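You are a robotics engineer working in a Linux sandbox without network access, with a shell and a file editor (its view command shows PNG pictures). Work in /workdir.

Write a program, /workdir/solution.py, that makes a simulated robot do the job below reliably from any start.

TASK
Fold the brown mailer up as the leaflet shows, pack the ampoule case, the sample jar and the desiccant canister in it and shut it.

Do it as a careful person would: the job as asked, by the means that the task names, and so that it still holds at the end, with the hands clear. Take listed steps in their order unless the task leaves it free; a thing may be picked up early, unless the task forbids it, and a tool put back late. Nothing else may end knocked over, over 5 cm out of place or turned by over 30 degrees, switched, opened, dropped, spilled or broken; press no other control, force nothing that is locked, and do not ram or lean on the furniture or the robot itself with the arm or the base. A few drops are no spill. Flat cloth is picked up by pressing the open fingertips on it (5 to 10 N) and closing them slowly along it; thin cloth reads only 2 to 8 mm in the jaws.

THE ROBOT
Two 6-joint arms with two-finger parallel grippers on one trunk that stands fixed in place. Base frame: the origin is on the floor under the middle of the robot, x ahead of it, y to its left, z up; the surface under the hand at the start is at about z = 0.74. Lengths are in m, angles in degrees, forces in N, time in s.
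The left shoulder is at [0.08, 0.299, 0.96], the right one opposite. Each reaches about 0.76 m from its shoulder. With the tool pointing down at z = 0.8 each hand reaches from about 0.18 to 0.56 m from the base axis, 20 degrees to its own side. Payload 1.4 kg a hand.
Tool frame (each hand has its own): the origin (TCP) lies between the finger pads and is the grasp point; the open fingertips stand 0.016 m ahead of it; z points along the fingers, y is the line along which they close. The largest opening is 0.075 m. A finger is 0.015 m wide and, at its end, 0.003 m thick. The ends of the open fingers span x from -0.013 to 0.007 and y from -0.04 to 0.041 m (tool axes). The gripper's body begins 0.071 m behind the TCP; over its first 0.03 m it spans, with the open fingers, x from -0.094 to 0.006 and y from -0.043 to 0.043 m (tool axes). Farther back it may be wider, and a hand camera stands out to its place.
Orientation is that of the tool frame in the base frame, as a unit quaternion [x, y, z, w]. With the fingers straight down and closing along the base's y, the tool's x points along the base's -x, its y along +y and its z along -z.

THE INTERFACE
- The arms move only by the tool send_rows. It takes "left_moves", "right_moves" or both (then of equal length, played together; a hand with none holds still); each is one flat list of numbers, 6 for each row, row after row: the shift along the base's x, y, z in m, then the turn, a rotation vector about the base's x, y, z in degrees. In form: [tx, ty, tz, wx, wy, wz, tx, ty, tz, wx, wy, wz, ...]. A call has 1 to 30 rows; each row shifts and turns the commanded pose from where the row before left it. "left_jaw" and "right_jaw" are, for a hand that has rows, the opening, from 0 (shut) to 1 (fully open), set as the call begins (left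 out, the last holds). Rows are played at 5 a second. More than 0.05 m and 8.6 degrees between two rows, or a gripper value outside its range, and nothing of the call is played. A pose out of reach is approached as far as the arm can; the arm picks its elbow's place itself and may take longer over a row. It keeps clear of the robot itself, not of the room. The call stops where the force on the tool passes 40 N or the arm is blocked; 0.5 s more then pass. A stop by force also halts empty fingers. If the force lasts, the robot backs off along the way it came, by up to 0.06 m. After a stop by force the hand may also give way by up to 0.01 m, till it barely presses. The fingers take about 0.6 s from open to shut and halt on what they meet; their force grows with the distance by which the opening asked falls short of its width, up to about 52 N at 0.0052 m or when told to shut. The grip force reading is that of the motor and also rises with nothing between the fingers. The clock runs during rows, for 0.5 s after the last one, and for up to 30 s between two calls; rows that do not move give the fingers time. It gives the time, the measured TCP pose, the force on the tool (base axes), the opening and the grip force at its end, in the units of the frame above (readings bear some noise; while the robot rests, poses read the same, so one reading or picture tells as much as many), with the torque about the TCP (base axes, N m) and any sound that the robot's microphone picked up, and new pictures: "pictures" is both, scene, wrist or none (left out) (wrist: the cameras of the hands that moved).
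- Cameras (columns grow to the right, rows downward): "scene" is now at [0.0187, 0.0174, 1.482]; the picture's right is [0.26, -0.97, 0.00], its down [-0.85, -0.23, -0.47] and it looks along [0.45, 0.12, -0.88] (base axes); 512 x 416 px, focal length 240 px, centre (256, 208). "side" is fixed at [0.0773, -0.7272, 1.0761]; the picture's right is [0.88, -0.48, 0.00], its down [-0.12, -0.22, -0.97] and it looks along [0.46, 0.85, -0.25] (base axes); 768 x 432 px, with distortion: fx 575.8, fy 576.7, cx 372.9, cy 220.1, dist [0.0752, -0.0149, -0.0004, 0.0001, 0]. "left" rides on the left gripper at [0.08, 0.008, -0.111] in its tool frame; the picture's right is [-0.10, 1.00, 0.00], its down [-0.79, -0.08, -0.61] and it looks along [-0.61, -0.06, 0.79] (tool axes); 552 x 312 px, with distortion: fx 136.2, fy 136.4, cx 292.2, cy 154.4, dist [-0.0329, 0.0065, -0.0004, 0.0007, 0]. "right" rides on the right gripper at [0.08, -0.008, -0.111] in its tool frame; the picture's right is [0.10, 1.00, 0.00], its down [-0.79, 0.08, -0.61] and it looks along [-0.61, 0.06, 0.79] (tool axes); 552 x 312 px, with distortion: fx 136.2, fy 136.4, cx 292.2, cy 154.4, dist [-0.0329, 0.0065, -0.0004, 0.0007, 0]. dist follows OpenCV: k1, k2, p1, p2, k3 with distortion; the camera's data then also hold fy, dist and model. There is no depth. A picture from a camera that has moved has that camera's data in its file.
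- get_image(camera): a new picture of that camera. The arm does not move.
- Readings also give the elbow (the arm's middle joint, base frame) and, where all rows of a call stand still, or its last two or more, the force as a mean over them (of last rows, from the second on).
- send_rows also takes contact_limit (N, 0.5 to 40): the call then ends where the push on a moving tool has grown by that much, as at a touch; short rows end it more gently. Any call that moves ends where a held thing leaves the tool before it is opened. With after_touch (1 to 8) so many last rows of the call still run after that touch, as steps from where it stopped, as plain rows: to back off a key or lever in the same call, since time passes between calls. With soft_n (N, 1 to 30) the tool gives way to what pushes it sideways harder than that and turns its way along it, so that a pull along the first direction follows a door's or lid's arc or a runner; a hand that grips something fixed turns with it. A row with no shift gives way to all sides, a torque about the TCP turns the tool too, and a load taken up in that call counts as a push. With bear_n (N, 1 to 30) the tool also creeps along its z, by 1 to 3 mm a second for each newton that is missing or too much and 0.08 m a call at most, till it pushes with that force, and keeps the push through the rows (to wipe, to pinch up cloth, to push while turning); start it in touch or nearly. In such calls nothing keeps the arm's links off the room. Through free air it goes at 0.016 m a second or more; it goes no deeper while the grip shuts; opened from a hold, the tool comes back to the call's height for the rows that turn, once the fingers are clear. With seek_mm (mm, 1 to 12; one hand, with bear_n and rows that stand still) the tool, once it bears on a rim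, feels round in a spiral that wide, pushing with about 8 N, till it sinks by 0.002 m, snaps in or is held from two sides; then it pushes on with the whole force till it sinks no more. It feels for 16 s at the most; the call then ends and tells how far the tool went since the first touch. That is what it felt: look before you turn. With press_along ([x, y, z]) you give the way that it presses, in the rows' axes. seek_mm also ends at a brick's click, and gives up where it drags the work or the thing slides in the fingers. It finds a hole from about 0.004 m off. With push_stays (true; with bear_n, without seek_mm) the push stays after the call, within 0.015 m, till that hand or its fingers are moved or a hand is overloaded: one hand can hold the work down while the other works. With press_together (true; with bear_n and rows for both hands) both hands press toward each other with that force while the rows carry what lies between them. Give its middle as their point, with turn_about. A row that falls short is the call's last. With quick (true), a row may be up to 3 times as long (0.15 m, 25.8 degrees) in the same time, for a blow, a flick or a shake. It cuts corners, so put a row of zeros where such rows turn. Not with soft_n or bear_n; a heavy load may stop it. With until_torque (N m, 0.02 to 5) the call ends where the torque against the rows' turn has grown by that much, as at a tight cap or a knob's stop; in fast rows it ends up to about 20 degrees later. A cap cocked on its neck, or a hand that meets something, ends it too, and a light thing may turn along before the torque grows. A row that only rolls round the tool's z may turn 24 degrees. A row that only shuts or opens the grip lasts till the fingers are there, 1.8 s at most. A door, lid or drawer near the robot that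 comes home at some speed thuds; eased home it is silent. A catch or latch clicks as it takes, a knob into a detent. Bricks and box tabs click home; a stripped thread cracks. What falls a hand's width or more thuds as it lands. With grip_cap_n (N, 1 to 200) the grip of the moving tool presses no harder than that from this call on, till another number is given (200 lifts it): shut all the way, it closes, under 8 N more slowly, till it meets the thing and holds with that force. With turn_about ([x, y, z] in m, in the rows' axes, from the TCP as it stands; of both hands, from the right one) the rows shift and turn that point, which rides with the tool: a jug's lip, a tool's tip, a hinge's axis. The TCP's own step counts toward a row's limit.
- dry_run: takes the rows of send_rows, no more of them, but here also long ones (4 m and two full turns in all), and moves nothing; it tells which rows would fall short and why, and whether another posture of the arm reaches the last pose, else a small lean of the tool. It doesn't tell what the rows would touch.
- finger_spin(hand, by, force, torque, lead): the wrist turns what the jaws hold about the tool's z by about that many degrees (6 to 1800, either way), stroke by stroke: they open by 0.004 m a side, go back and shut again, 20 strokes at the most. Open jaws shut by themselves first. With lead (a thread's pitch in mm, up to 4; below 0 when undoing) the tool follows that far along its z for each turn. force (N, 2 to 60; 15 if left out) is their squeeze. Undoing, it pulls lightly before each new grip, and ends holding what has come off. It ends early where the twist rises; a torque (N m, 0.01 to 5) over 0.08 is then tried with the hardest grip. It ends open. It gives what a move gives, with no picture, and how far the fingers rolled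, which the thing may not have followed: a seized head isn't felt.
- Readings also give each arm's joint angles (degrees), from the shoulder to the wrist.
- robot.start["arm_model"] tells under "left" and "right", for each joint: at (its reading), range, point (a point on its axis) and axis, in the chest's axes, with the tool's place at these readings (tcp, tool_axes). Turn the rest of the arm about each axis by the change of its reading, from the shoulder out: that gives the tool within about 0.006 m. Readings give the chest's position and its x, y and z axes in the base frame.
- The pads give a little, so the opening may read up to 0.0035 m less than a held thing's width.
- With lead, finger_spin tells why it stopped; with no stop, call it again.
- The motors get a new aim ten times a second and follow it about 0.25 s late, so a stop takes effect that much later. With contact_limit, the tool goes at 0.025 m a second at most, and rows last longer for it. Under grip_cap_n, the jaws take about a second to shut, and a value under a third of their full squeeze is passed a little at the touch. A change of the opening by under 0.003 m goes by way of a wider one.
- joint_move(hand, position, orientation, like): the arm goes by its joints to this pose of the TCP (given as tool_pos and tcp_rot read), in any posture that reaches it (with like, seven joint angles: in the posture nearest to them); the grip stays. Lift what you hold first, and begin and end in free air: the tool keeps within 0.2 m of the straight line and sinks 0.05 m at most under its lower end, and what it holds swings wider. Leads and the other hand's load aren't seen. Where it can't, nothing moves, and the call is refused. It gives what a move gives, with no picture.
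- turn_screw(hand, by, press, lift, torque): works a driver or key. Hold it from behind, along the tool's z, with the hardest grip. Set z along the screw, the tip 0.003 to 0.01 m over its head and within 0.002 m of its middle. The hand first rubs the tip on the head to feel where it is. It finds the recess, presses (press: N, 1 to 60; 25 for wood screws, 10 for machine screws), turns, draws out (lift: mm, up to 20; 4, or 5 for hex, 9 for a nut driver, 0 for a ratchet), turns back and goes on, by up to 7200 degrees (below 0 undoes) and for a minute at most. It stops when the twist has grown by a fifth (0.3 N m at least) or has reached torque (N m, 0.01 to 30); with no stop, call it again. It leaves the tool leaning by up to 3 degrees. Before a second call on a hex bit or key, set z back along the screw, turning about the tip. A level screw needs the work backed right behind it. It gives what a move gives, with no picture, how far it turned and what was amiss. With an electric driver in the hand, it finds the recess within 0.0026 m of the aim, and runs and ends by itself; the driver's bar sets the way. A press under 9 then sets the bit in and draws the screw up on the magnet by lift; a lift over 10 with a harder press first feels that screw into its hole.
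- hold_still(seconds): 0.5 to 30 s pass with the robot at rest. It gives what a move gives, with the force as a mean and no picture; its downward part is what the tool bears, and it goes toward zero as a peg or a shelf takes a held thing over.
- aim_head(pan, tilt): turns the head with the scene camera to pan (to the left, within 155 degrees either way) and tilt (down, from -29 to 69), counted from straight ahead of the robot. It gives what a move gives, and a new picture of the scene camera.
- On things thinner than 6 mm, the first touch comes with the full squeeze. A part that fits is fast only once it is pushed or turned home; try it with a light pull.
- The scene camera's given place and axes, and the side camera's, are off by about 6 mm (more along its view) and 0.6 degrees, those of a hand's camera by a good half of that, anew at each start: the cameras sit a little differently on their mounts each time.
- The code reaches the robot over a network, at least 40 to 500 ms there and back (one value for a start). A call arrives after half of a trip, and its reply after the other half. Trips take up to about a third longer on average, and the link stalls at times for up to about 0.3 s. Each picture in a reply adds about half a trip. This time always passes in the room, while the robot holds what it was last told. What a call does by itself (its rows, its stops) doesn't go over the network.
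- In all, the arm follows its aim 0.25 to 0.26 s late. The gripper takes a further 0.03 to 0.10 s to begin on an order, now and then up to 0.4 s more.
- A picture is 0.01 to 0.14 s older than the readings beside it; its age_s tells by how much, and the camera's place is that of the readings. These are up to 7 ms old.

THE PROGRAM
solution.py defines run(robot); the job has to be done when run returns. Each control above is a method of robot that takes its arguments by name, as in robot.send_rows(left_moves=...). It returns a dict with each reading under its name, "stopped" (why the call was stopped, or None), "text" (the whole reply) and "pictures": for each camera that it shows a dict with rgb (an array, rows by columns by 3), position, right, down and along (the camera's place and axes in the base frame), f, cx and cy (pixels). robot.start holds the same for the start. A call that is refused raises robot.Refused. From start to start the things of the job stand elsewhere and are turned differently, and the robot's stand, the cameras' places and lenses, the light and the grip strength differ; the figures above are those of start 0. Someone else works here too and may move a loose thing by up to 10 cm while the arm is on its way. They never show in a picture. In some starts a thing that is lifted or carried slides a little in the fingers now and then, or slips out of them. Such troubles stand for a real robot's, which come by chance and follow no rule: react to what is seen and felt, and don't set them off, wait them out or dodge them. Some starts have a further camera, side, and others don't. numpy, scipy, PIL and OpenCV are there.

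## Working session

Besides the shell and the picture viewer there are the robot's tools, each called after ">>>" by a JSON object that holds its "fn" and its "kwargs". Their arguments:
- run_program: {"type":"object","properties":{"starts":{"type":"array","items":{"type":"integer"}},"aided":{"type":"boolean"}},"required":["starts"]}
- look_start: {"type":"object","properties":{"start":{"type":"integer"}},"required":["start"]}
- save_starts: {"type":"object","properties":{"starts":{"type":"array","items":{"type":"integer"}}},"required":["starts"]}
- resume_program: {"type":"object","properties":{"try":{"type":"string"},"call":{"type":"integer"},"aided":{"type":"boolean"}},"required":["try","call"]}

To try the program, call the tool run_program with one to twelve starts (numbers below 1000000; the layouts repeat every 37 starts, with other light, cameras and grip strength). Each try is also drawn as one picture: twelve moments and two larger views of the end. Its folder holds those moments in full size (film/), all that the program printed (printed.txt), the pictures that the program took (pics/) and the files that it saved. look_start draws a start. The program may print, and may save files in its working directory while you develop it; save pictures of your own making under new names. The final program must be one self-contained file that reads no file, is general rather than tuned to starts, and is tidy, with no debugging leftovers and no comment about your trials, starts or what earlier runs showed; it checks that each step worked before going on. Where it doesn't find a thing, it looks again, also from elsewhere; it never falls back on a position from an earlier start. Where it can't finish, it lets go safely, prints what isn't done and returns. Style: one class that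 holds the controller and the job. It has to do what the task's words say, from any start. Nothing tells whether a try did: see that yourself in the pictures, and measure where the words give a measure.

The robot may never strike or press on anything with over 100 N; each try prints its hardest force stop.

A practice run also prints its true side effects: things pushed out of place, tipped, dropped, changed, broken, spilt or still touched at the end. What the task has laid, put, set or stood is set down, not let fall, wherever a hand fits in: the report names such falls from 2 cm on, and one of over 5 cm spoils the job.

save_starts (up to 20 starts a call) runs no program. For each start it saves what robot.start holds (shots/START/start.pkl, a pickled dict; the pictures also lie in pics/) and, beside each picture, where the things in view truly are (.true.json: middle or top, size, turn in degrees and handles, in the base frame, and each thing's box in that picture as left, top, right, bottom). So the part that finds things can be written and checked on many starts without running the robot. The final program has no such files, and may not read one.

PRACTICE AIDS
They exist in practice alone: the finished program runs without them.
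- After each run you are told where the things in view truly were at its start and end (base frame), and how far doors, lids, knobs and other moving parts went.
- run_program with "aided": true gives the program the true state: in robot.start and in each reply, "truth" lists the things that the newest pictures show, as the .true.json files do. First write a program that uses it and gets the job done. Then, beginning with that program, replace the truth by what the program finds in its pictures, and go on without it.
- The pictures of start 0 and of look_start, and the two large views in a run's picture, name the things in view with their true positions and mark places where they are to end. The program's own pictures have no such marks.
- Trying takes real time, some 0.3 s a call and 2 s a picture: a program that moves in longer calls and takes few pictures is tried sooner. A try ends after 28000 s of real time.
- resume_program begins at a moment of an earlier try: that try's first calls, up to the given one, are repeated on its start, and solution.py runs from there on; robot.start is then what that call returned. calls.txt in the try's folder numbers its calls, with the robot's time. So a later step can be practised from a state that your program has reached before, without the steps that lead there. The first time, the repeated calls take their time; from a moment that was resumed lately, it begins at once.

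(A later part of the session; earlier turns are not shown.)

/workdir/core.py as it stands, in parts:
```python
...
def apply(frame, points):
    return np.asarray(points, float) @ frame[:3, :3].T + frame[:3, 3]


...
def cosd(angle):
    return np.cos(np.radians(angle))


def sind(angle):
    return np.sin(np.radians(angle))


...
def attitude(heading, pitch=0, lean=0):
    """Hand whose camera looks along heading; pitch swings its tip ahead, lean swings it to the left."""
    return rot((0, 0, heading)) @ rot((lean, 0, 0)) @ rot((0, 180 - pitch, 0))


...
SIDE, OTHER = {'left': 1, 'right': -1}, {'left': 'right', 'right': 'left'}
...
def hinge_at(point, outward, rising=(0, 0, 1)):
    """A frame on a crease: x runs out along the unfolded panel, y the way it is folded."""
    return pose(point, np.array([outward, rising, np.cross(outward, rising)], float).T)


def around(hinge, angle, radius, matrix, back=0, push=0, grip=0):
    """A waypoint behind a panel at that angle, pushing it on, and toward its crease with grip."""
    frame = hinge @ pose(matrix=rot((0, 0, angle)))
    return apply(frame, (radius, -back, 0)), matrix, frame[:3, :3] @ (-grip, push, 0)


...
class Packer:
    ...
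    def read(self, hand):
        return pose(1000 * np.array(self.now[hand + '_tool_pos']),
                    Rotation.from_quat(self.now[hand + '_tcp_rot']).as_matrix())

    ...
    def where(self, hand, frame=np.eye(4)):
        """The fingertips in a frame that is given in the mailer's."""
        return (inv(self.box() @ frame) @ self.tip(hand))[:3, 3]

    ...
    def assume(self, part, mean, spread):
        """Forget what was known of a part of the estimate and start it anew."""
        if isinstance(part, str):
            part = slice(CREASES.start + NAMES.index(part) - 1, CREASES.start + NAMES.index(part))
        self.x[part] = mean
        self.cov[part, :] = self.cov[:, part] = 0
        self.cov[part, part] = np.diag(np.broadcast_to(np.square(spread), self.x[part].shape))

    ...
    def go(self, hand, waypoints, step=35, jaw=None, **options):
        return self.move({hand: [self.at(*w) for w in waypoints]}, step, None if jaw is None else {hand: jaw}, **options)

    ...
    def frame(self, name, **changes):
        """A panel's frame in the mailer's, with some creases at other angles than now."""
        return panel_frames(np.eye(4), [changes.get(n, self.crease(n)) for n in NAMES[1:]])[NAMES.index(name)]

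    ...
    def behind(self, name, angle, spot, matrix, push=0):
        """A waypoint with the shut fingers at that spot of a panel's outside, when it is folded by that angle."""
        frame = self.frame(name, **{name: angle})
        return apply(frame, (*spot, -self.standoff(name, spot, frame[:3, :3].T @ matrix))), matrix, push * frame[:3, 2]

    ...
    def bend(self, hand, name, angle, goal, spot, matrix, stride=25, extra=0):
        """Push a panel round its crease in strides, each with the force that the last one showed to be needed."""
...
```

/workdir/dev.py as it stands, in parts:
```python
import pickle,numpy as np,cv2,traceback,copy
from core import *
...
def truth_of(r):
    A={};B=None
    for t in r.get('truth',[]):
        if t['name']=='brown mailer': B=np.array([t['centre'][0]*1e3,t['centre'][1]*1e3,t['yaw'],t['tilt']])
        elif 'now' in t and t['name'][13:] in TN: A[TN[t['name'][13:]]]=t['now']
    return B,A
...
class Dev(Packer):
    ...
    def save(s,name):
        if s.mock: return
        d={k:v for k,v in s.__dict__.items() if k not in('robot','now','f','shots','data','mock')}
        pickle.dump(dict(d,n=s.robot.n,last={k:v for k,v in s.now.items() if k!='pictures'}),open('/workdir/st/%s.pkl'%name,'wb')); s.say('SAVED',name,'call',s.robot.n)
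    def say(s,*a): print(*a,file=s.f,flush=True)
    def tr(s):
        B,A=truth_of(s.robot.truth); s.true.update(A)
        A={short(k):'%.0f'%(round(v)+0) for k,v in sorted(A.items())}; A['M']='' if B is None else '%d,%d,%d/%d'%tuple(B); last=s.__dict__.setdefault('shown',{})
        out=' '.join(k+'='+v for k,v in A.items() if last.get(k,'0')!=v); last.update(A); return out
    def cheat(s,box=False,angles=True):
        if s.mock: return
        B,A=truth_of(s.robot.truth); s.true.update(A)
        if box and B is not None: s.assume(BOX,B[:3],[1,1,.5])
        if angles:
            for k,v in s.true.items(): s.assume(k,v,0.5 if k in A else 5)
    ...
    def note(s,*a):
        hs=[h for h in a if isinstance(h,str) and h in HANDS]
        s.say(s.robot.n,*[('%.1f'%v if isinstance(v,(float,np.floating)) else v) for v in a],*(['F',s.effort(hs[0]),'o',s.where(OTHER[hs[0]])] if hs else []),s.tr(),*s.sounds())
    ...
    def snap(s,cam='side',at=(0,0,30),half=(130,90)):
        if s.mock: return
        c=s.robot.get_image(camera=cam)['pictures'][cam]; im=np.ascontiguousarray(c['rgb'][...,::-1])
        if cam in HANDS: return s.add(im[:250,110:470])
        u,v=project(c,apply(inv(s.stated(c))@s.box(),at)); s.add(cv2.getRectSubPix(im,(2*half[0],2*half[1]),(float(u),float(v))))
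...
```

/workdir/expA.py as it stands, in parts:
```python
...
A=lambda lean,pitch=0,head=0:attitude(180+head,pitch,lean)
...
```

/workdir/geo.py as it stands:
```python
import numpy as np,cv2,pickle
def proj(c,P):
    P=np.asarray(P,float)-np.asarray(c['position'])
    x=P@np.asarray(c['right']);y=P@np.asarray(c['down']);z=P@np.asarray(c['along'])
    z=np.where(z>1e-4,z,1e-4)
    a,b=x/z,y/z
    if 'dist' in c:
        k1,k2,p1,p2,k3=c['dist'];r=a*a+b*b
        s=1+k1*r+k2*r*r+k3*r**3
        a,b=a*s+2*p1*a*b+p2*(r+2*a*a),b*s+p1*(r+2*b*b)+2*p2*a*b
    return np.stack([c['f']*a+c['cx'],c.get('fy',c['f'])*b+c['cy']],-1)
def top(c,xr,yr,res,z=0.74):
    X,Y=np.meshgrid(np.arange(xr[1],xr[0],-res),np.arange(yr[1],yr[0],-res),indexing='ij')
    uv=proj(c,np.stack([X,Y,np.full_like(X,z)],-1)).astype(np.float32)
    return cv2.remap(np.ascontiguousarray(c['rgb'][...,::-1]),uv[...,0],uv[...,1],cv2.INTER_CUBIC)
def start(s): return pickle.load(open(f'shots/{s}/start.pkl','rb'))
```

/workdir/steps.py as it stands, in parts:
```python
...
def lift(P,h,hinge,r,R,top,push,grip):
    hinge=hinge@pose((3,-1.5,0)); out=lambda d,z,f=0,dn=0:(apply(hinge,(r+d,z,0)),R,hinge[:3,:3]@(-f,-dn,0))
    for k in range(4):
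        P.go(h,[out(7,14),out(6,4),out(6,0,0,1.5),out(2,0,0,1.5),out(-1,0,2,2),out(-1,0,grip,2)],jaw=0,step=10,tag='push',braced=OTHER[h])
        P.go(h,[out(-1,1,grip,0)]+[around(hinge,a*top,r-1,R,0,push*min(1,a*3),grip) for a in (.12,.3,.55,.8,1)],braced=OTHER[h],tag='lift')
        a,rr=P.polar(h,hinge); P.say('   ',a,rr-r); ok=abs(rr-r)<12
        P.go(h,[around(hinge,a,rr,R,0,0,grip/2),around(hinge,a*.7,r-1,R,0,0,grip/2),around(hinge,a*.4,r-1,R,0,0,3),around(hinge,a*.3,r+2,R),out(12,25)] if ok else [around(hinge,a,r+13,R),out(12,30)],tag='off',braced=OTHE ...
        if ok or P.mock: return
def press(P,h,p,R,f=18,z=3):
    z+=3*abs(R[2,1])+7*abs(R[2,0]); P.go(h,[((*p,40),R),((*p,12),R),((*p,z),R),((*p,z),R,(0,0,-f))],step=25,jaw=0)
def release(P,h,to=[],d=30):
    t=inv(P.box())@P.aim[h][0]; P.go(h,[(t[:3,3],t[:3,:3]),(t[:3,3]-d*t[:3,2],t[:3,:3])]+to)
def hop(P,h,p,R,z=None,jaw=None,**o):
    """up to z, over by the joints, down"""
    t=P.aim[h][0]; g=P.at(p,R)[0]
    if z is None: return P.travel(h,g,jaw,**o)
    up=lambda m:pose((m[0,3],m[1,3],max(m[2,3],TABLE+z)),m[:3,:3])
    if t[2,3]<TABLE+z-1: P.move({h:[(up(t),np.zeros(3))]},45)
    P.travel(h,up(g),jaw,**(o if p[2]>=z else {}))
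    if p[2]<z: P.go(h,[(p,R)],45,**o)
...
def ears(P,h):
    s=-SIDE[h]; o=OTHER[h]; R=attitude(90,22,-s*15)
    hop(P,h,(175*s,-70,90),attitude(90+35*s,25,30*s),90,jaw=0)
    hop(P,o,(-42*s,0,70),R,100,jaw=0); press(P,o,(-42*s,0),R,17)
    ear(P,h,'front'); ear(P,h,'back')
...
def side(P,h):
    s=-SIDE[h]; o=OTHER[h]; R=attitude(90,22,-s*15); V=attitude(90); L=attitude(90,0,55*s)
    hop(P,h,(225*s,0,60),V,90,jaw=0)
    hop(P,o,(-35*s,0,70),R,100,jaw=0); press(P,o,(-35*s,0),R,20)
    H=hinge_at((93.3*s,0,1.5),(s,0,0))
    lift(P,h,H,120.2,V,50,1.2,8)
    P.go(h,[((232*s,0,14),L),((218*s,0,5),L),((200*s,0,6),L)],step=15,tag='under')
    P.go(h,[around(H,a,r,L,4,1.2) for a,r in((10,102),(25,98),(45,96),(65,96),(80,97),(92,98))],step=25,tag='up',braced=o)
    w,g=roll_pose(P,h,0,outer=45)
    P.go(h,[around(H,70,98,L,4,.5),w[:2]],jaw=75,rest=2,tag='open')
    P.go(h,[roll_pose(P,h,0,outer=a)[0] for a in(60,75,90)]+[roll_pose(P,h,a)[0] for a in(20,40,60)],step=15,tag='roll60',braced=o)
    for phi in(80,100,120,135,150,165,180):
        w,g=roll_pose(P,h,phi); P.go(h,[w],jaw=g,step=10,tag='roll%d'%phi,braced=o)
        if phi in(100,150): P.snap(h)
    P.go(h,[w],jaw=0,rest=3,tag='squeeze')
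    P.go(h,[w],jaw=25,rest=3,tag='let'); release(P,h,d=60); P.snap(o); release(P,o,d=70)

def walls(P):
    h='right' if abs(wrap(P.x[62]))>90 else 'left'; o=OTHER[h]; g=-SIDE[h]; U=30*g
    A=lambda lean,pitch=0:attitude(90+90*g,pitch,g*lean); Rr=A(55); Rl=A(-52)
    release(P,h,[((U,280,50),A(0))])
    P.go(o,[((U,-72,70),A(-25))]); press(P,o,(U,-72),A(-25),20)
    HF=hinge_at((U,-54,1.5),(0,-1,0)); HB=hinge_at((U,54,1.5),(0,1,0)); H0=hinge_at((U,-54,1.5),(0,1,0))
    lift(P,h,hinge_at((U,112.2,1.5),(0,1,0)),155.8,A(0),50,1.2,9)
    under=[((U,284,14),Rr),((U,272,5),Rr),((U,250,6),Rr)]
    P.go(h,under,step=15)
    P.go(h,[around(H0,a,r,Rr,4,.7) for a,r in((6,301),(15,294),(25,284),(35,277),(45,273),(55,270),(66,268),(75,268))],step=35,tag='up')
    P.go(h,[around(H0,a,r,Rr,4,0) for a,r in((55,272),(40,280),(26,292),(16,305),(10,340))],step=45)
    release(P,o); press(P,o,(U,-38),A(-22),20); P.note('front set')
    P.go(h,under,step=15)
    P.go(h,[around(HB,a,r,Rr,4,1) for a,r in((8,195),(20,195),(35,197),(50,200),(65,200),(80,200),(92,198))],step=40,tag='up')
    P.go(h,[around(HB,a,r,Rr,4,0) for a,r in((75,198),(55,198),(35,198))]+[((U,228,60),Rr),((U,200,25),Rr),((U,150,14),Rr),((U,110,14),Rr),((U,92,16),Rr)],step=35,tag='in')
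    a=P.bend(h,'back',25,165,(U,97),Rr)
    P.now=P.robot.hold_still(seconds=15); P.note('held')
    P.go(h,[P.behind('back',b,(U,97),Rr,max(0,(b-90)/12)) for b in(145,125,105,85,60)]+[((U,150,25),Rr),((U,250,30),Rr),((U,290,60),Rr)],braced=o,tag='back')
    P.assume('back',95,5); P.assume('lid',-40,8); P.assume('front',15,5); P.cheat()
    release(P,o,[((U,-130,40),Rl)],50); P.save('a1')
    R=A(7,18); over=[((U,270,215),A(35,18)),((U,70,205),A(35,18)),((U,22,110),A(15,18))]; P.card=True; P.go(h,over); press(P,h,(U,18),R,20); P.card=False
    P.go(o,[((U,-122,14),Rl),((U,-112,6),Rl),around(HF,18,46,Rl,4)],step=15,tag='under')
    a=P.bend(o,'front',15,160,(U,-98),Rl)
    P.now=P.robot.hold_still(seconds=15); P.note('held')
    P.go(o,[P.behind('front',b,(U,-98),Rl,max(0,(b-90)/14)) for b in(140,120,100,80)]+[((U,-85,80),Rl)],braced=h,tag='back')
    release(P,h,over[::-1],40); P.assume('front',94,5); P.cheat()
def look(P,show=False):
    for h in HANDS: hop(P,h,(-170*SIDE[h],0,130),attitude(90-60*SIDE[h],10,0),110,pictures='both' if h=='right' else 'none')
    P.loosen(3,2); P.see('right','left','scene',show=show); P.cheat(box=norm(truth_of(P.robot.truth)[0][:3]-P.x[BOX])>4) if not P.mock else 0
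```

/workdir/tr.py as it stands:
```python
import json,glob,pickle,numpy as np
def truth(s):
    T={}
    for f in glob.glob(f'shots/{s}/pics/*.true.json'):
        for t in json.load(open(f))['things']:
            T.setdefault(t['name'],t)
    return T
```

```bash
cd /workdir; cat v/last.txt
```

```text
9 push R 31,269,2 e 1,-1,2 F -1,-9,-3 M=415,98,-179/0 
10 lift R 36,195,107 e 6,-20,-11 F -1,-2,-1 back=-2 front=1 lid=4 M=415,98,-179/1 
    53.42891700193155 -22.24145868287519
11 off R 31,283,28 e 1,0,-2 F 0,0,1  
12 push R 31,270,1 e 1,0,1 F 0,-9,-2  
13 lift R 30,224,109 e 0,9,-9 F 1,-8,-2 back=5 front=0 lid=39 tuck=6 M=415,98,-179/0 
    45.20944190176908 -1.5129164898781937
14 off R 32,286,25 e 2,3,0 F 0,-1,1 back=0 lid=14 tuck=1 
16 up R 29,19,262 e -1,0,3 F -1,-2,0 back=14 front=50 lid=35 Rout=3 tuck=2 M=415,118,-179/50 
19 front set back=0 front=16 lid=13 Rout=0 tuck=1 M=415,98,-180/0
21 up R 29,51,197 e -1,0,-3 F 0,-1,1 back=61 lid=41 Rout=1 tuck=3 
22 in R 30,92,17 e 0,0,1 F 0,0,0 back=36 lid=24 tuck=1 M=416,99,-179/0 
23 bend 50 52 [29 97] 4.2 back=46 lid=18 M=416,99,-179/2
24 bend 77 63 [29 93] 7.9 back=57 M=416,99,-179/1
25 bend 88 94 [29 95] 4.6 back=88 M=416,99,-179/3
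26 bend 119 115 [30 90] 5.4 back=113 lid=17 M=416,99,-179/0
27 bend 140 130 [30 91] 10.2 back=128 lid=-3 Rout=0 tuck=-1
28 bend 155 142 [29 92] 16.3 back=140 Lbe=-9 lid=-18 Rbe=-9 tuck=-2
29 bend 167 146 [29 93] 25.7 back=144 Lbe=-20 lid=-23 Rbe=-20 tuck=-3
30 bend 167 148 [29 93] 27.1 back=145 Lbe=-24 lid=-25 Rbe=-24 tuck=-2
31 bend 167 148 [30 93] 26.7 back=146 Lbe=-26 Rbe=-26
32 bend 167 149 [29 93] 27.2 Lbe=-27 lid=-26 Rbe=-27 tuck=-1
33 held back=147 Lbe=-28 lid=-27 Rbe=-28 M=415,99,-179/0
35 back R 32,287,58 e 2,-3,-2 F 0,0,0 back=86 lid=-6 Rbe=-13 M=415,98,-179/0 stopped in row 16 (right hand): the arm was blocked; the commanded pose is now the measured one
SAVED a1 call 36
38 None R 31,24,2 e 1,6,-3 F 0,0,0 g0.6 back=109 Lbe=-13 lid=-2 M=417,129,175/0 stopped in row 9 (right hand): the force on the tool passed its limit at 40 N (the readings are from after the stop); the commanded pose is now the measured one
39 under L 34,-100,7 e 4,-1,-5 F -1,1,0 back=104 M=419,138,174/3 
40 bend 40 61 [  31 -100] 0.0 tuck=0 M=419,139,174/4
41 bend 86 96 [  34 -102] -0.6 M=420,140,174/4
42 bend 121 124 [ 33 -99] 1.8 M=420,141,174/4
43 bend 149 161 [ 34 -93] 0.2 back=105 M=420,141,174/3
44 held 
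45 back L 29,-88,77 e -1,-3,-3 F 0,2,0 back=106 M=420,141,174/1 
SAVED a2 call 46
carry 3 left [-35.  -88.6  11.5]
49 None L -31,-129,118 e 4,3,-2 F 0,0,0 g30.2 back=87 M=420,142,174/0 out of reach left hand out of reach, approached as far as the arm can: row 4 (row 4: joint 4 at its end (1 is at the shoulder); short by 0.005 m and 1.0 degrees)
51 None L -39,-123,24 e -4,-34,13 F 0,0,0 g30.0 back=85 front=15 lid=-3 M=419,132,172/9 stopped in row 3 (left hand): the arm was blocked (hand on something outside); the commanded pose is now the measured one
52 None L -37,-110,17 e -2,-21,6 F 0,0,0 back=82 front=16 lid=-4 M=418,130,172/0 stopped in row 3 (left hand): the arm was blocked; the commanded pose is now the measured one
53 carry L 12,-73,16 e -2,-4,4 F -2,3,0 back=80 front=14 M=400,104,-173/0 
  box [ 419.3   55.4 -153.1]
carry 2 left [-70.  -88.6  11.5]
63 carry L -46,-97,17 e -4,-2,6 F 0,3,0 back=78 M=377,89,-166/0 
  box [ 417.6   48.2 -140. ]
carry 0 left [-70.  -88.6  11.5]
Traceback (most recent call last):
  File "solution.py", line 6, in run
    try: exp.main(P)
         ~~~~~~~~^^^
  File "/workdir/exp.py", line 7, in main
    carry(P,(400,10,-90))
    ~~~~~^^^^^^^^^^^^^^^^
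  File "/workdir/steps.py", line 42, in carry
    P.move({h:[(blend(box,end,t/10)@g,np.zeros(3)) for t in range(1,n+1)]},20,tag='carry')
    ~~~~~~^^^^^^^^^^^^^^^^^^^^^^^^^^^^^^^^^^^^^^^^^^^^^^^^^^^^^^^^^^^^^^^^^^^^^^^^^^^^^^^^
  File "/workdir/dev.py", line 57, in move
    s.say(s.robot.n,tag,h[0].upper(),I(t),'e',I(t-(B@paths[h][-1][0])[:3,3]),'F',I(s.effort(h)),*(['g%.1f'%s.gap(h)] if s.gap(h)>.3 else []),s.tr(),why or '',*snd)
                                                     ~~~~~~~~^^^^
IndexError: list index out of range
```

View /workdir/v/last.png

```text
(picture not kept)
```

```bash
cd /workdir
python - <<'E'
s=open('steps.py').read()
i=s.index("    release(P,o); press(P,o,(U,-38)"); j=s.index("def look(")
s=s[:i]+'''    release(P,o,[((U,-130,40),Rl)]); P.note('front set')
    P.go(h,[((U,270,80),A(45)),((U,50,70),A(45))]); press(P,h,(U,16),A(45))
    P.go(o,[((U,-122,14),Rl),((U,-112,6),Rl),around(HF,18,46,Rl,4)],step=15,tag='under')
    a=P.bend(o,'front',15,148,(U,-100),Rl)
    P.now=P.robot.hold_still(seconds=15); P.note('held')
    P.go(o,[P.behind('front',b,(U,-100),Rl,max(0,(b-85)/14)) for b in(130,110,90,75)]+[((U,-85,80),Rl)],braced=h,tag='back')
    release(P,h,[((U,200,70),Rr),((U,290,60),Rr)]); P.assume('front',86,4)
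    R=A(-3); P.go(o,[((U,-60,90),A(-20)),((U,-22,75),R)]); press(P,o,(U,-22),R,15)
    P.go(h,under,step=15)
    P.go(h,[around(HB,a,r,Rr,4,1) for a,r in((8,195),(20,195),(35,197),(50,200),(65,200),(80,200),(92,198))],step=40,tag='up')
    P.go(h,[around(HB,a,r,Rr,4,0) for a,r in((75,198),(55,198),(35,198))]+[((U,228,60),Rr),((U,200,25),Rr),((U,150,14),Rr),((U,110,14),Rr),((U,98,18),Rr)],step=35,tag='in')
    a=P.bend(h,'back',25,148,(U,104),Rr)
    P.now=P.robot.hold_still(seconds=15); P.note('held')
    P.go(h,[P.behind('back',b,(U,100),Rr,max(0,(b-85)/10)) for b in(130,110,90,70)]+[((U,110,25),Rr),((U,250,30),Rr),((U,290,60),Rr)],braced=o,tag='back')
    release(P,o,d=80); P.assume('back',84,5); P.assume('lid',-33,8); P.cheat()
def square(P,h):
    s=-SIDE[h]; R=attitude(90,0,55*s); spot=(80*s,92)
    P.go(h,[((175*s,0,60),R),((165*s,95,30),R),P.behind('back',50,spot,R)]+[P.behind('back',a,spot,R,f) for a,f in((70,0),(85,2),(95,4),(85,1),(70,0))]+[((165*s,95,30),R),((175*s,0,60),R)],20,tag='back in')
    R=attitude(90+60*s,15,20*s); spot=(65*s,-96)
    P.go(h,[((150*s,-110,60),R),P.behind('front',50,spot,R)]+[P.behind('front',a,spot,R,f) for a,f in((70,0),(85,2),(95,4),(85,1),(65,0))]+[((150*s,-110,60),R)],20,tag='front in')
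'''+s[j:]
s=s.replace("""    H=hinge_at((93.3*s,0,1.5),(s,0,0))
    lift(P,h,H,120.2,V,50,1.2,8)""","""    H=hinge_at((93.3*s,0,1.5),(s,0,0))
    lift(P,h,H,120.2,V,50,1.2,8); square(P,h)""")
s=s.replace("+to)\ndef hop","+to)\ndef hop").replace("t[:3,3]-d*t[:3,2],t[:3,:3])]+to)","t[:3,3]+(0,0,d) if t[2,2]<-.8 else t[:3,3]-d*t[:3,2],t[:3,:3])]+to)")
open('steps.py','w').write(s)
s=open('dev.py').read()
s=s.replace("pickle.dump(dict(d,n=s.robot.n,last={k:v for k,v in s.now.items() if k!='pictures'}),open('/workdir/st/%s.pkl'%name,'wb'))","name=os.path.basename(os.getcwd())[:3]+name; pickle.dump(dict(d,n=s.robot.n,last={k:v for k,v in s.now.items() if k!='pictures'}),open('/workdir/st/%s.pkl'%name,'wb'))").replace("import pickle,","import os,pickle,")
open('dev.py','w').write(s)
E
cp st/b0.pkl st/029b0.pkl
cat > exp.py <<'E'
from steps import *
STATE='/workdir/st/029b0.pkl'
def main(P):
    P.card=True
    ears(P,'right'); release(P,'left',d=70); look(P)
    ears(P,'left'); release(P,'right',d=70)
    look(P,True); P.save('b1')
    side(P,'right'); P.snap('scene',half=(80,55)); P.save('b2')
E
python mock.py 36 | head -40
```

```text
[('l', array([-42.,   0.,   6.]))] l:floor=2
[('r', array([127., -61.,  26.]))] r:Rfe=-3
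[('r', array([115., -36.,  31.]))] r:Rfe=1
[('r', array([126.,  60.,  26.]))] r:Rbe=-3
[('l', array([-42.,   0.,  76.]))] l:floor=2
[('r', array([42.,  0.,  6.]))] r:floor=2
[('l', array([-127.,  -61.,   25.]))] l:Lfe=-3
[('l', array([-115.,  -36.,   31.]))] l:Lfe=1
[('l', array([-126.,   60.,   26.]))] l:Lbe=-3
[('r', array([42.,  0., 76.]))] r:floor=2
[('l', array([-35.,   0.,   6.]))] l:floor=2
push r:Rinn=-2
lift r:Rinn=-1
back in r:Rwin=-10 r:back=-3 r:Rbe=-3
front in arms=41 r:front=-3
under r:Rinn=2
roll180 r:Rbe=2 r:Rfe=4
squeeze r:Rfe=3 r:Rbe=-1
[('l', array([-35.,   0.,  76.]))] l:floor=2
time 152
```

>>> {"fn": "resume_program", "kwargs": {"try": "029_start36", "call": 73, "aided": true}}

```text
start 36: the program ran to its end; ended at 346 s after 102 calls; force stops 2, the hardest at 40 N; side effects: none; picture: runs/031_start36/film.png
truly, at the start (base frame, m): brown mailer middle [0.416, 0.098, 0.741], turned -179.0 degrees; ampoule case middle [0.468, -0.249, 0.749], turned -117.0 degrees; brown mailer inside top [0.416, 0.094, 0.743], turned -179.0 degrees; sample jar middle [0.409, 0.336, 0.752], turned 157.0 degrees; desiccant canister middle [0.53, 0.244, 0.748], turned 15.0 degrees; brown mailer right lid wing middle [0.314, -0.068, 0.741], turned to 0.0 degrees (shut 90.0, open 0.0); brown mailer lid middle [0.417, -0.067, 0.741], turned to -0.0 degrees (shut 90.0, open 0.0); brown mailer tuck flap middle [0.418, -0.144, 0.741], turned to -0.0 degrees (shut 90.0, open 0.0); brown mailer right back ear middle [0.303, 0.015, 0.741], turned to 0.0 degrees (shut 90.0, open 0.0); brown mailer back wall middle [0.416, 0.015, 0.741], turned to -0.0 degrees (shut 90.0, open 0.0); brown mailer right front ear middle [0.301, 0.178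, 0.741], turned to -0.0 degrees (shut 90.0, open 0.0); brown mailer right outer wall middle [0.293, 0.097, 0.741], turned to -0.0 degrees (shut 90.0, open 0.0); brown mailer right wall top middle [0.261, 0.096, 0.741], turned to -0.0 degrees (shut 90.0, open 0.0); brown mailer right inner wall middle [0.229, 0.096, 0.741], turned to -0.0 degrees (shut 90.0, open 0.0); brown mailer left lid wing middle [0.52, -0.066, 0.741], turned to 0.0 degrees (shut 90.0, open 0.0); brown mailer front wall middle [0.415, 0.18, 0.741], turned to 0.0 degrees (shut 90.0, open 0.0)
truly, at the end (base frame, m): brown mailer middle [0.407, 0.017, 0.741], turned -88.0 degrees; ampoule case middle [0.468, -0.244, 0.749], turned -116.0 degrees; brown mailer inside top [0.411, 0.017, 0.743], turned -88.0 degrees; sample jar middle [0.409, 0.336, 0.752], turned 157.0 degrees; desiccant canister middle [0.509, 0.263, 0.748], turned -14.0 degrees; brown mailer left front ear middle [0.368, 0.105, 0.773], turned to 92.6 degrees (shut 90.0, open 0.0); brown mailer right front ear middle [0.374, -0.075, 0.773], turned to 87.6 degrees (shut 90.0, open 0.0); brown mailer right back ear middle [0.448, -0.069, 0.774], turned to 95.3 degrees (shut 90.0, open 0.0); brown mailer left back ear middle [0.442, 0.107, 0.774], turned to 93.0 degrees (shut 90.0, open 0.0); brown mailer front wall middle [0.347, 0.015, 0.77], turned to 78.2 degrees (shut 90.0, open 0.0); brown mailer right outer wall middle [0.412, -0.105, 0.742], turned to 0.0 degrees (shut 90.0, open 0.0); brown mailer back wall middle [0.469, 0.019, 0.77], turned to 75.5 degrees (shut 90.0, open 0.0); brown mailer left outer wall middle [0.403, 0.14, 0.742], turned to 0.4 degrees (shut 90.0, open 0.0); brown mailer right wall top middle [0.413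, -0.137, 0.743], turned to 21.4 degrees (shut 90.0, open 0.0); brown mailer right lid wing middle [0.514, -0.082, 0.838], turned to 0.5 degrees (shut 90.0, open 0.0); brown mailer right inner wall middle [0.414, -0.167, 0.755], turned to 0.3 degrees (shut 90.0, open 0.0)
truly, parts that move: brown mailer right lid wing turns from 90 (shut) to 0 (open) degrees: 0 at the start, 0 to 0.5 on the way, 0.5 at the end; brown mailer lid turns from 90 (shut) to 0 (open) degrees: -0 at the start, -28.6 to -0 on the way, -28.4 at the end; brown mailer tuck flap turns from 90 (shut) to 0 (open) degrees: -0 at the start, -1.4 to -0 on the way, -1.4 at the end; brown mailer right back ear turns from 90 (shut) to 0 (open) degrees: 0 at the start, -0.9 to 161.8 on the way, 95.3 at the end; brown mailer back wall turns from 90 (shut) to 0 (open) degrees: -0 at the start, -0 to 85.2 on the way, 75.5 at the end; brown mailer right front ear turns from 90 (shut) to 0 (open) degrees: -0 at the start, -0 to 157.5 on the way, 87.6 at the end; brown mailer right outer wall turns from 90 (shut) to 0 (open) degrees: -0 at the start, -0 to 15.4 on the way, 0 at the end; brown mailer right wall top turns from 90 (shut) to 0 (open) degrees: -0 at the start, -0.4 to 43.3 on the way, 21.4 at the end
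```

```bash
cd /workdir; cat v/last.txt
```

```text
79 beside R 114,-102,14 e 1,-2,-2 F 0,0,1 back=70 front=77 Lbe=-1 M=398,15,-90/0 
80 bend 25 26 [120 -80] 1.4 front=92 Rbe=-1 Rfe=18
81 bend 61 58 [117 -79] 1.9 Rfe=49
82 bend 93 93 [117 -79] 1.8 front=79 Rfe=91
83 bend 128 131 [120 -78] 1.2 front=71 Rfe=124
84 bend 162 167 [118 -75] 1.1 front=68 Rfe=156
86 back R 111,-35,33 e -1,-1,1 F 0,1,0 Rfe=93 
89 beside R 115,99,14 e 2,0,0 F -2,1,-1  
90 bend 24 30 [121  77] 0.9 back=85 Rbe=20
91 bend 65 53 [124  76] 2.5 Rbe=43
92 bend 88 90 [125  80] 2.3 back=80 Rbe=89
93 bend 125 128 [118  84] 2.2 back=69 Rbe=129
94 bend 162 178 [113  84] 1.5 back=56 Rbe=160
96 back R 109,37,35 e -1,1,2 F 1,0,1 back=59 Rbe=95 
  see right 309 224 401,16,-90
  see left 256 168 401,16,-90
  see scene 376 335 401,16,-90
109 beside L -112,-119,3 e -3,-7,-1 F 1,0,0 back=60 M=399,15,-90/0 
110 bend 25 30 [-122  -78] 1.2 front=88 Lfe=15
111 bend 65 62 [-121  -77] 2.0 front=86 Lfe=49
112 bend 97 98 [-118  -78] 1.9 front=79 Lfe=92
113 bend 133 138 [-119  -77] 1.2 front=69 Lfe=131
114 bend 162 162 [-120  -74] 1.2 front=65 Lfe=157
116 back L -114,-39,34 e -1,1,-1 F 0,0,0 Lfe=93 
120 beside L -132,115,6 e -23,3,10 F 0,-1,1 M=400,16,-90/0 stopped in row 3 (left hand): the force on the tool passed its limit at 40 N (the readings are from after the stop); the commanded pose is now the measured one
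121 bend 24 26 [-125   65] 2.9 back=68 Lbe=25
122 bend 61 63 [-125   66] 2.5 Lbe=62
123 bend 98 97 [-123   66] -0.5 Lbe=95
124 bend 132 127 [-119   71] 0.7 back=61 Lbe=124
125 bend 162 163 [-118   72] -0.6 back=58 Lbe=157
127 back L -114,45,31 e -4,2,-5 F 0,-1,3 Lbe=93 
  see right 284 199 403,16,-90
  see left 283 197 402,16,-90
  see scene 369 317 402,16,-90
SAVED 031b1 call 134
140 push R 216,-4,0 e 0,-4,0 F -8,1,-2 back=59 Lout=1 M=401,16,-90/0 
141 lift R 162,-6,73 e -11,-6,-18 F -2,0,3  
    48.16424927962174 -22.155827579042636
142 off R 234,-5,21 e 6,-5,-9 F -1,0,4  
143 push R 215,-3,1 e 0,-3,1 F -8,1,-2  
144 lift R 158,-4,75 e -15,-4,-16 F -2,0,2  
    50.752939670416595 -23.109834527874625
145 off R 235,-4,24 e 7,-4,-6 F -1,0,2  
146 push R 216,-6,0 e 0,-6,0 F -8,1,-2  
147 lift R 161,-6,73 e -12,-6,-18 F -2,0,4  
    48.78033034669332 -22.761933428748122
148 off R 235,-5,23 e 6,-5,-7 F -1,0,3  
149 push R 216,-3,0 e 0,-3,0 F -8,0,-2  
150 lift R 171,-3,75 e -2,-3,-17 F -5,-1,3 Rinn=16 Rout=15 Rrim=43 
    45.128328865182425 -14.7618110640405
151 off R 236,-6,21 e 8,-6,-9 F -2,0,5 Rinn=0 Rout=0 Rrim=16 
153 back in R 180,-6,52 e 5,-6,-8 F -2,3,2 back=77 M=402,16,-90/0 
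  RESUMED
156 front in R 152,-110,57 e 2,0,-3 F 0,0,2 back=76 front=78 Lout=0 Rout=1 M=404,15,-90/0 
157 under R 217,-3,2 e 17,-3,-4 F -6,4,4 Rinn=-4 Rout=0 Rrim=4 M=407,17,-88/0 
158 up R 93,-2,96 e -1,-2,-3 F 1,-1,1 Rrim=30 
159 open R 190,1,43 e 1,1,0 F 0,0,1 g74.9 Rinn=-2 Rrim=9 
160 roll60 R 77,-10,45 e -2,-10,-11 F -1,0,1 g75.0 Rinn=0 Rrim=21 
161 roll80 R 73,-8,35 e -1,-8,-12 F -1,0,1 g66.9  
162 roll100 R 74,-7,29 e 1,-7,-11 F 0,-1,2 g58.0  
164 roll120 R 77,-4,22 e 3,-4,-12 F 1,-1,2 g47.1  
165 roll135 R 80,-2,20 e 3,-2,-9 F 0,-1,2 g39.0  
166 roll150 R 85,-3,18 e 4,-3,-7 F 0,-1,2 g29.0  
168 roll165 R 89,-1,18 e 4,-1,-4 F 0,-1,2 g19.9  
169 roll180 R 92,0,19 e 2,0,-2 F 0,-1,2 g10.2 Rfe=90 
170 squeeze R 91,1,20 e 1,1,-2 F 0,-1,1 g2.1 Rfe=88 
171 let R 91,1,20 e 1,1,-2 F 0,0,1 g25.0  
SAVED 031b2 call 175
```

View /workdir/v/last.png

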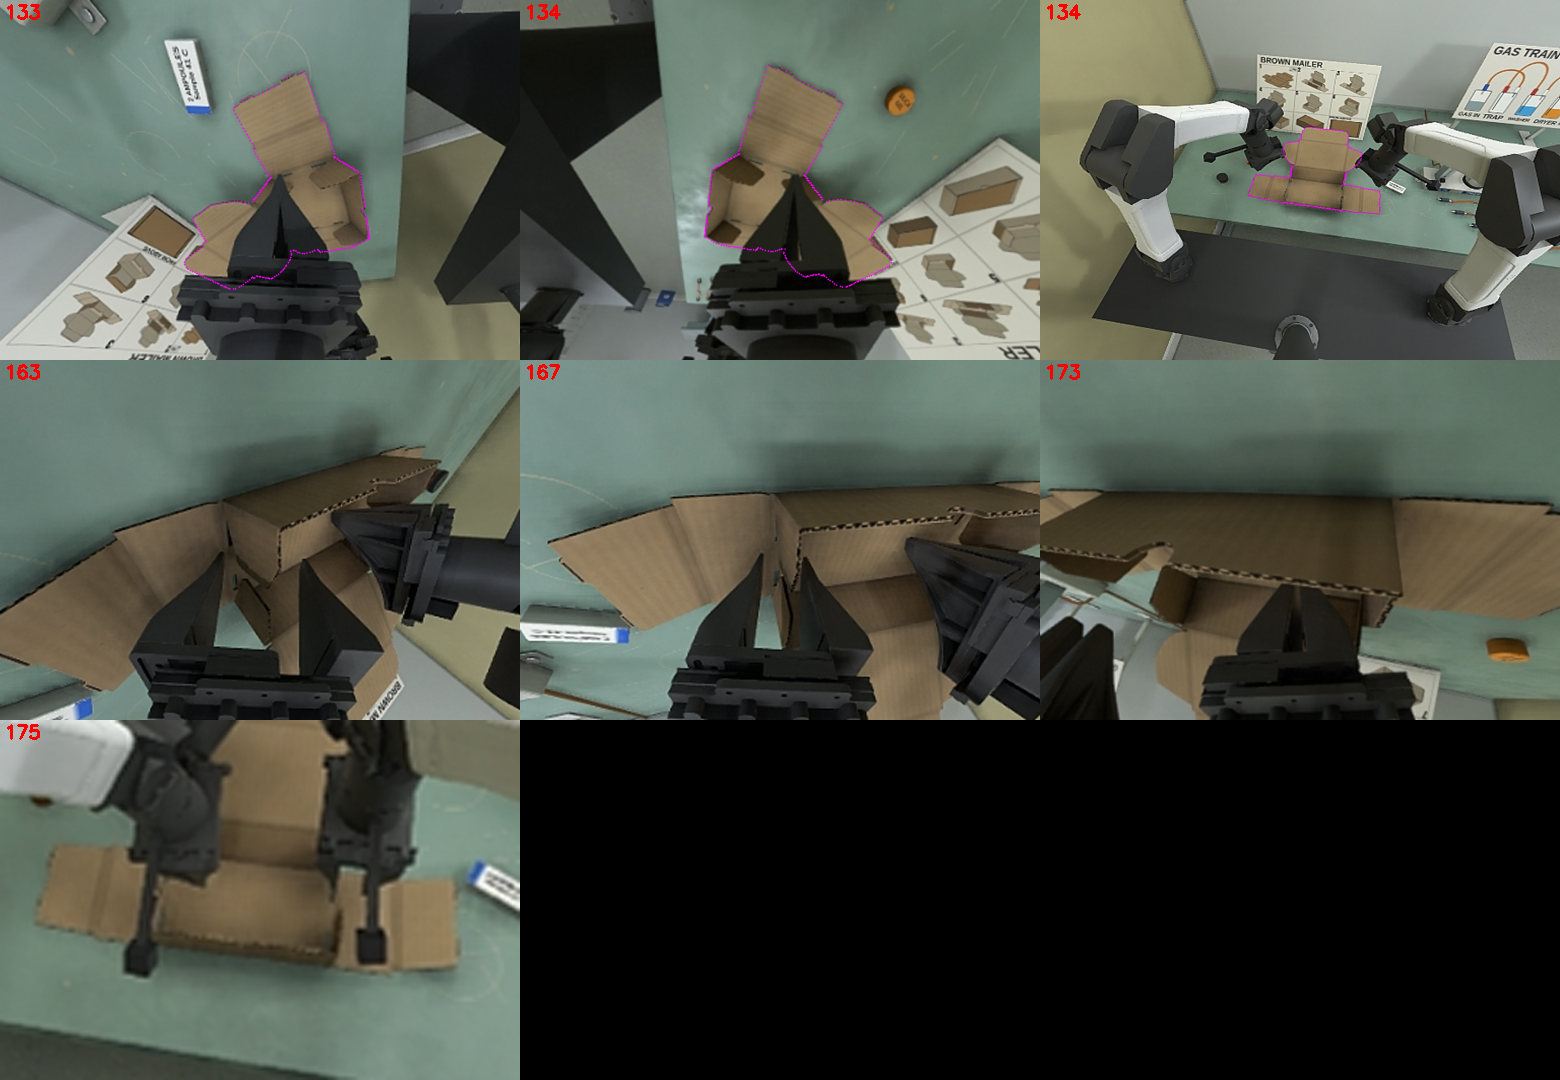

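```bash
cd /workdir
cat > exp.py <<'E'
from steps import *
STATE='/workdir/st/031b1.pkl'
def main(P):
    h='right'; s=1; o='left'; R=attitude(90,22,-15)
    hop(P,h,(225*s,0,60),attitude(90),90,jaw=0)
    hop(P,o,(-35*s,0,70),R,100,jaw=0); press(P,o,(-35*s,0),R,20)
    T=[(0,0,8,0),(0,6,8,0),(0,10,8,0),(0,5,4,0),(0,5,12,0),(30,8,8,0),(30,15,8,0),(30,25,8,0),(30,15,4,0),(30,25,4,0),(30,35,4,0),(0,-5,8,0)]
    for rep in range(2):
      for gap,lean,f,_ in T:
        R=attitude(90,0,lean); y=np.array([cosd(lean),0,-sind(lean)])
        off=-y*gap/2+(0,0,3*sind(lean)) if gap else np.array([3,0,3*abs(sind(lean))])
        w=lambda d,z,f=0,dn=0:(np.array([213.5+d,0,z])+off,R,(-f,0,-dn))
        P.go(h,[w(9,14),w(7,4),w(7,0,0,2),w(2,0,0,2),w(-1,0,2,2),w(-1,0,f,2)],jaw=gap,step=12,braced=o)
        a=P.where(h)-off
        P.go(h,[w(-1,1,f),w(-2,14,f)] if rep==0 else [w(-1,0,f,.5),w(-1,2,f),w(-1,5,f),w(-1,9,f),w(-2,14,f)],step=20,braced=o)
        b=P.where(h)-off; z=0
        if not P.mock:
            A=truth_of(P.robot.truth)[1]; z=apply(P.frame('right inner',**{k:A.get(k,0) for k in('right outer','right rim','right inner')}),(213.5,0,0))[2]
        P.say(gap,lean,f,a[::2],b[::2],'END %.1f'%z,P.tr())
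        P.go(h,[w(0,14,1),w(10,25),w(-6,30),w(-10,4,0,5),w(-10,14)],step=25)
E
python mock.py 36 | head -10
```

```text
[('l', array([-35.,   0.,   6.]))] l:floor=2
[('r', array([216.,   0.,   0.]))] r:Rinn=-3
[('r', array([215.,   0.,  14.]))] r:Rinn=-2
[('r', array([207.,   0.,  14.]))] r:Rinn=1
[('r', array([216.,   0.,   0.]))] r:Rinn=-2
[('r', array([215.,   0.,  14.]))] r:Rinn=-1
[('r', array([207.,   0.,  14.]))] r:Rinn=2
[('r', array([216.,   0.,   1.]))] r:Rinn=-2
[('r', array([215.,   0.,  15.]))] r:Rinn=-1
[('r', array([207.,   0.,  15.]))] r:Rinn=2
```

>>> {"fn": "resume_program", "kwargs": {"try": "031_start36", "call": 134, "aided": true}}

```text
start 36: the program ran to its end; ended at 415 s after 78 calls; force stops 2, the hardest at 40 N; side effects: sample box is still touched; picture: runs/032_start36/film.png
truly, at the start (base frame, m): brown mailer middle [0.416, 0.098, 0.741], turned -179.0 degrees; ampoule case middle [0.468, -0.249, 0.749], turned -117.0 degrees; brown mailer inside top [0.416, 0.094, 0.743], turned -179.0 degrees; sample jar middle [0.409, 0.336, 0.752], turned 157.0 degrees; desiccant canister middle [0.53, 0.244, 0.748], turned 15.0 degrees; brown mailer right lid wing middle [0.314, -0.068, 0.741], turned to 0.0 degrees (shut 90.0, open 0.0); brown mailer lid middle [0.417, -0.067, 0.741], turned to -0.0 degrees (shut 90.0, open 0.0); brown mailer tuck flap middle [0.418, -0.144, 0.741], turned to -0.0 degrees (shut 90.0, open 0.0); brown mailer right back ear middle [0.303, 0.015, 0.741], turned to 0.0 degrees (shut 90.0, open 0.0); brown mailer back wall middle [0.416, 0.015, 0.741], turned to -0.0 degrees (shut 90.0, open 0.0); brown mailer right front ear middle [0.301, 0.178, 0.741], turned to -0.0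 degrees (shut 90.0, open 0.0); brown mailer right outer wall middle [0.293, 0.097, 0.741], turned to -0.0 degrees (shut 90.0, open 0.0); brown mailer right wall top middle [0.261, 0.096, 0.741], turned to -0.0 degrees (shut 90.0, open 0.0); brown mailer right inner wall middle [0.229, 0.096, 0.741], turned to -0.0 degrees (shut 90.0, open 0.0); brown mailer left lid wing middle [0.52, -0.066, 0.741], turned to 0.0 degrees (shut 90.0, open 0.0); brown mailer front wall middle [0.415, 0.18, 0.741], turned to 0.0 degrees (shut 90.0, open 0.0)
truly, at the end (base frame, m): brown mailer middle [0.403, 0.015, 0.741], turned -91.0 degrees; ampoule case middle [0.468, -0.244, 0.749], turned -116.0 degrees; brown mailer inside top [0.407, 0.015, 0.743], turned -91.0 degrees; sample jar middle [0.409, 0.336, 0.752], turned 157.0 degrees; desiccant canister middle [0.509, 0.263, 0.748], turned -14.0 degrees; brown mailer right inner wall middle [0.401, -0.172, 0.742], turned to 0.1 degrees (shut 90.0, open 0.0); brown mailer right wall top middle [0.401, -0.14, 0.742], turned to -0.1 degrees (shut 90.0, open 0.0); brown mailer left front ear middle [0.361, 0.104, 0.776], turned to 92.8 degrees (shut 90.0, open 0.0); brown mailer left back ear middle [0.453, 0.099, 0.777], turned to 101.2 degrees (shut 90.0, open 0.0); brown mailer front wall middle [0.337, 0.016, 0.768], turned to 65.3 degrees (shut 90.0, open 0.0); brown mailer back wall middle [0.472, 0.014, 0.766], turned to 58.9 degrees (shut 90.0, open 0.0); brown mailer right outer wall middle [0.402, -0.108, 0.742], turned to 0.0 degrees (shut 90.0, open 0.0); brown mailer left outer wall middle [0.405, 0.137, 0.742], turned to 0.6 degrees (shut 90.0, open 0.0); brown mailer left wall top middle [0.406, 0.17, 0.742], turned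 to -0.1 degrees (shut 90.0, open 0.0); brown mailer right front ear middle [0.358, -0.074, 0.777], turned to 91.3 degrees (shut 90.0, open 0.0); brown mailer right back ear middle [0.45, -0.074, 0.777], turned to 94.7 degrees (shut 90.0, open 0.0)
truly, parts that move: brown mailer right lid wing turns from 90 (shut) to 0 (open) degrees: 0 at the start, 0 to 0 on the way, -0 at the end; brown mailer lid turns from 90 (shut) to 0 (open) degrees: -0 at the start, -28.5 to -0 on the way, -28.3 at the end; brown mailer tuck flap turns from 90 (shut) to 0 (open) degrees: -0 at the start, -0 to -0 on the way, -0 at the end; brown mailer right back ear turns from 90 (shut) to 0 (open) degrees: 0 at the start, -0.9 to 161 on the way, 94.7 at the end; brown mailer back wall turns from 90 (shut) to 0 (open) degrees: -0 at the start, -0 to 79.3 on the way, 58.9 at the end; brown mailer right front ear turns from 90 (shut) to 0 (open) degrees: -0 at the start, -0 to 155.6 on the way, 91.3 at the end; brown mailer right outer wall turns from 90 (shut) to 0 (open) degrees: -0 at the start, -0 to 3.8 on the way, 0 at the end; brown mailer right wall top turns from 90 (shut) to 0 (open) degrees: -0 at the start, -0.1 to 6.4 on the way, -0.1 at the end
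```

```bash
cd /workdir; cat v/last.txt
```

```text
0 0 8 [212.5  -0.1] [211.9  10.2] END 9.8 Lbe=101 Lout=1 Rfe=91 Rinn=4 Rout=1 Rrim=4 M=401,16,-90/0
0 6 8 [212.1  -0.3] [211.9   8.3] END 9.5 Rinn=2 Rout=2 Rrim=2
0 10 8 [211.9  -0.6] [211.4   9.6] END 13.1 Rinn=3 Rout=4 Rrim=3
0 5 4 [212.   -0.5] [211.8   9. ] END 9.0 Rinn=1 Rout=3 Rrim=2
0 5 12 [212.5  -0.3] [211.7   8.7] END 11.4 back=59 Rinn=6 Rout=0 Rrim=6
30 8 8 [213.   0.] [212.6  10.7] END 10.5 Rinn=2 Rout=3 Rrim=2 M=401,16,-91/0
30 15 8 [212.8  -0.6] [212.4   7.9] END 10.3 
30 25 8 [212.5  -0.4] [212.5   7.4] END 10.5 M=402,16,-91/0
30 15 4 [212.9  -0.9] [212.7   8.2] END 11.4 Rout=4
30 25 4 [213.3  -1.5] [205.1   7.3] END 0.4 Rinn=0 Rout=0 Rrim=0
30 35 4 [214.   -1.3] [206.5  13.9] END 0.2 
0 -5 8 [213.7  -0.5] [213.4   7.2] END 7.0 Rinn=3 Rrim=3 M=402,15,-91/0
0 0 8 [213.6   0.3] [212.8  10.9] END 12.3 Rinn=5 Rout=1 Rrim=5
179 None R 218,-10,4 e 11,-10,-10 F 0,0,0 Rinn=0 Rout=0 Rrim=0 M=403,15,-91/0 stopped in row 7 (right hand): the force on the tool passed its limit at 40 N (the readings are from after the stop); the commanded pose is now the measured one
0 6 8 [213.2   0.2] [212.   13.2] END 12.6 Rinn=5 Rout=1 Rrim=5
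0 10 8 [213.3   0.1] [212.3  11.6] END 11.4 Rinn=4
0 5 4 [213.4  -0.3] [212.9  10.2] END 10.1 Rinn=2 Rout=3 Rrim=2
0 5 12 [213.4   0.7] [212.3  13.8] END 13.1 Rinn=6 Rout=0 Rrim=6
30 8 8 [212.9  -0.4] [212.9  10. ] END 10.1 Rinn=2 Rout=3 Rrim=2
30 15 8 [213.   -0.2] [213.1   9.5] END 9.8 Rout=2 Rrim=3
30 25 8 [213.2  -0.3] [212.8  10.1] END 9.9 Rinn=3
30 15 4 [213.3  -0.5] [213.   11.1] END 11.1 Rinn=2 Rout=3 Rrim=2
30 25 4 [213.4  -0.5] [212.9   8.3] END 8.3 Rout=2
30 35 4 [213.1  -0.2] [196.   14.3] END 2.3 Rinn=0 Rout=1 Rrim=0
0 -5 8 [213.6   0.3] [212.3  12.6] END 12.4 Rinn=6 Rout=0 Rrim=6
```

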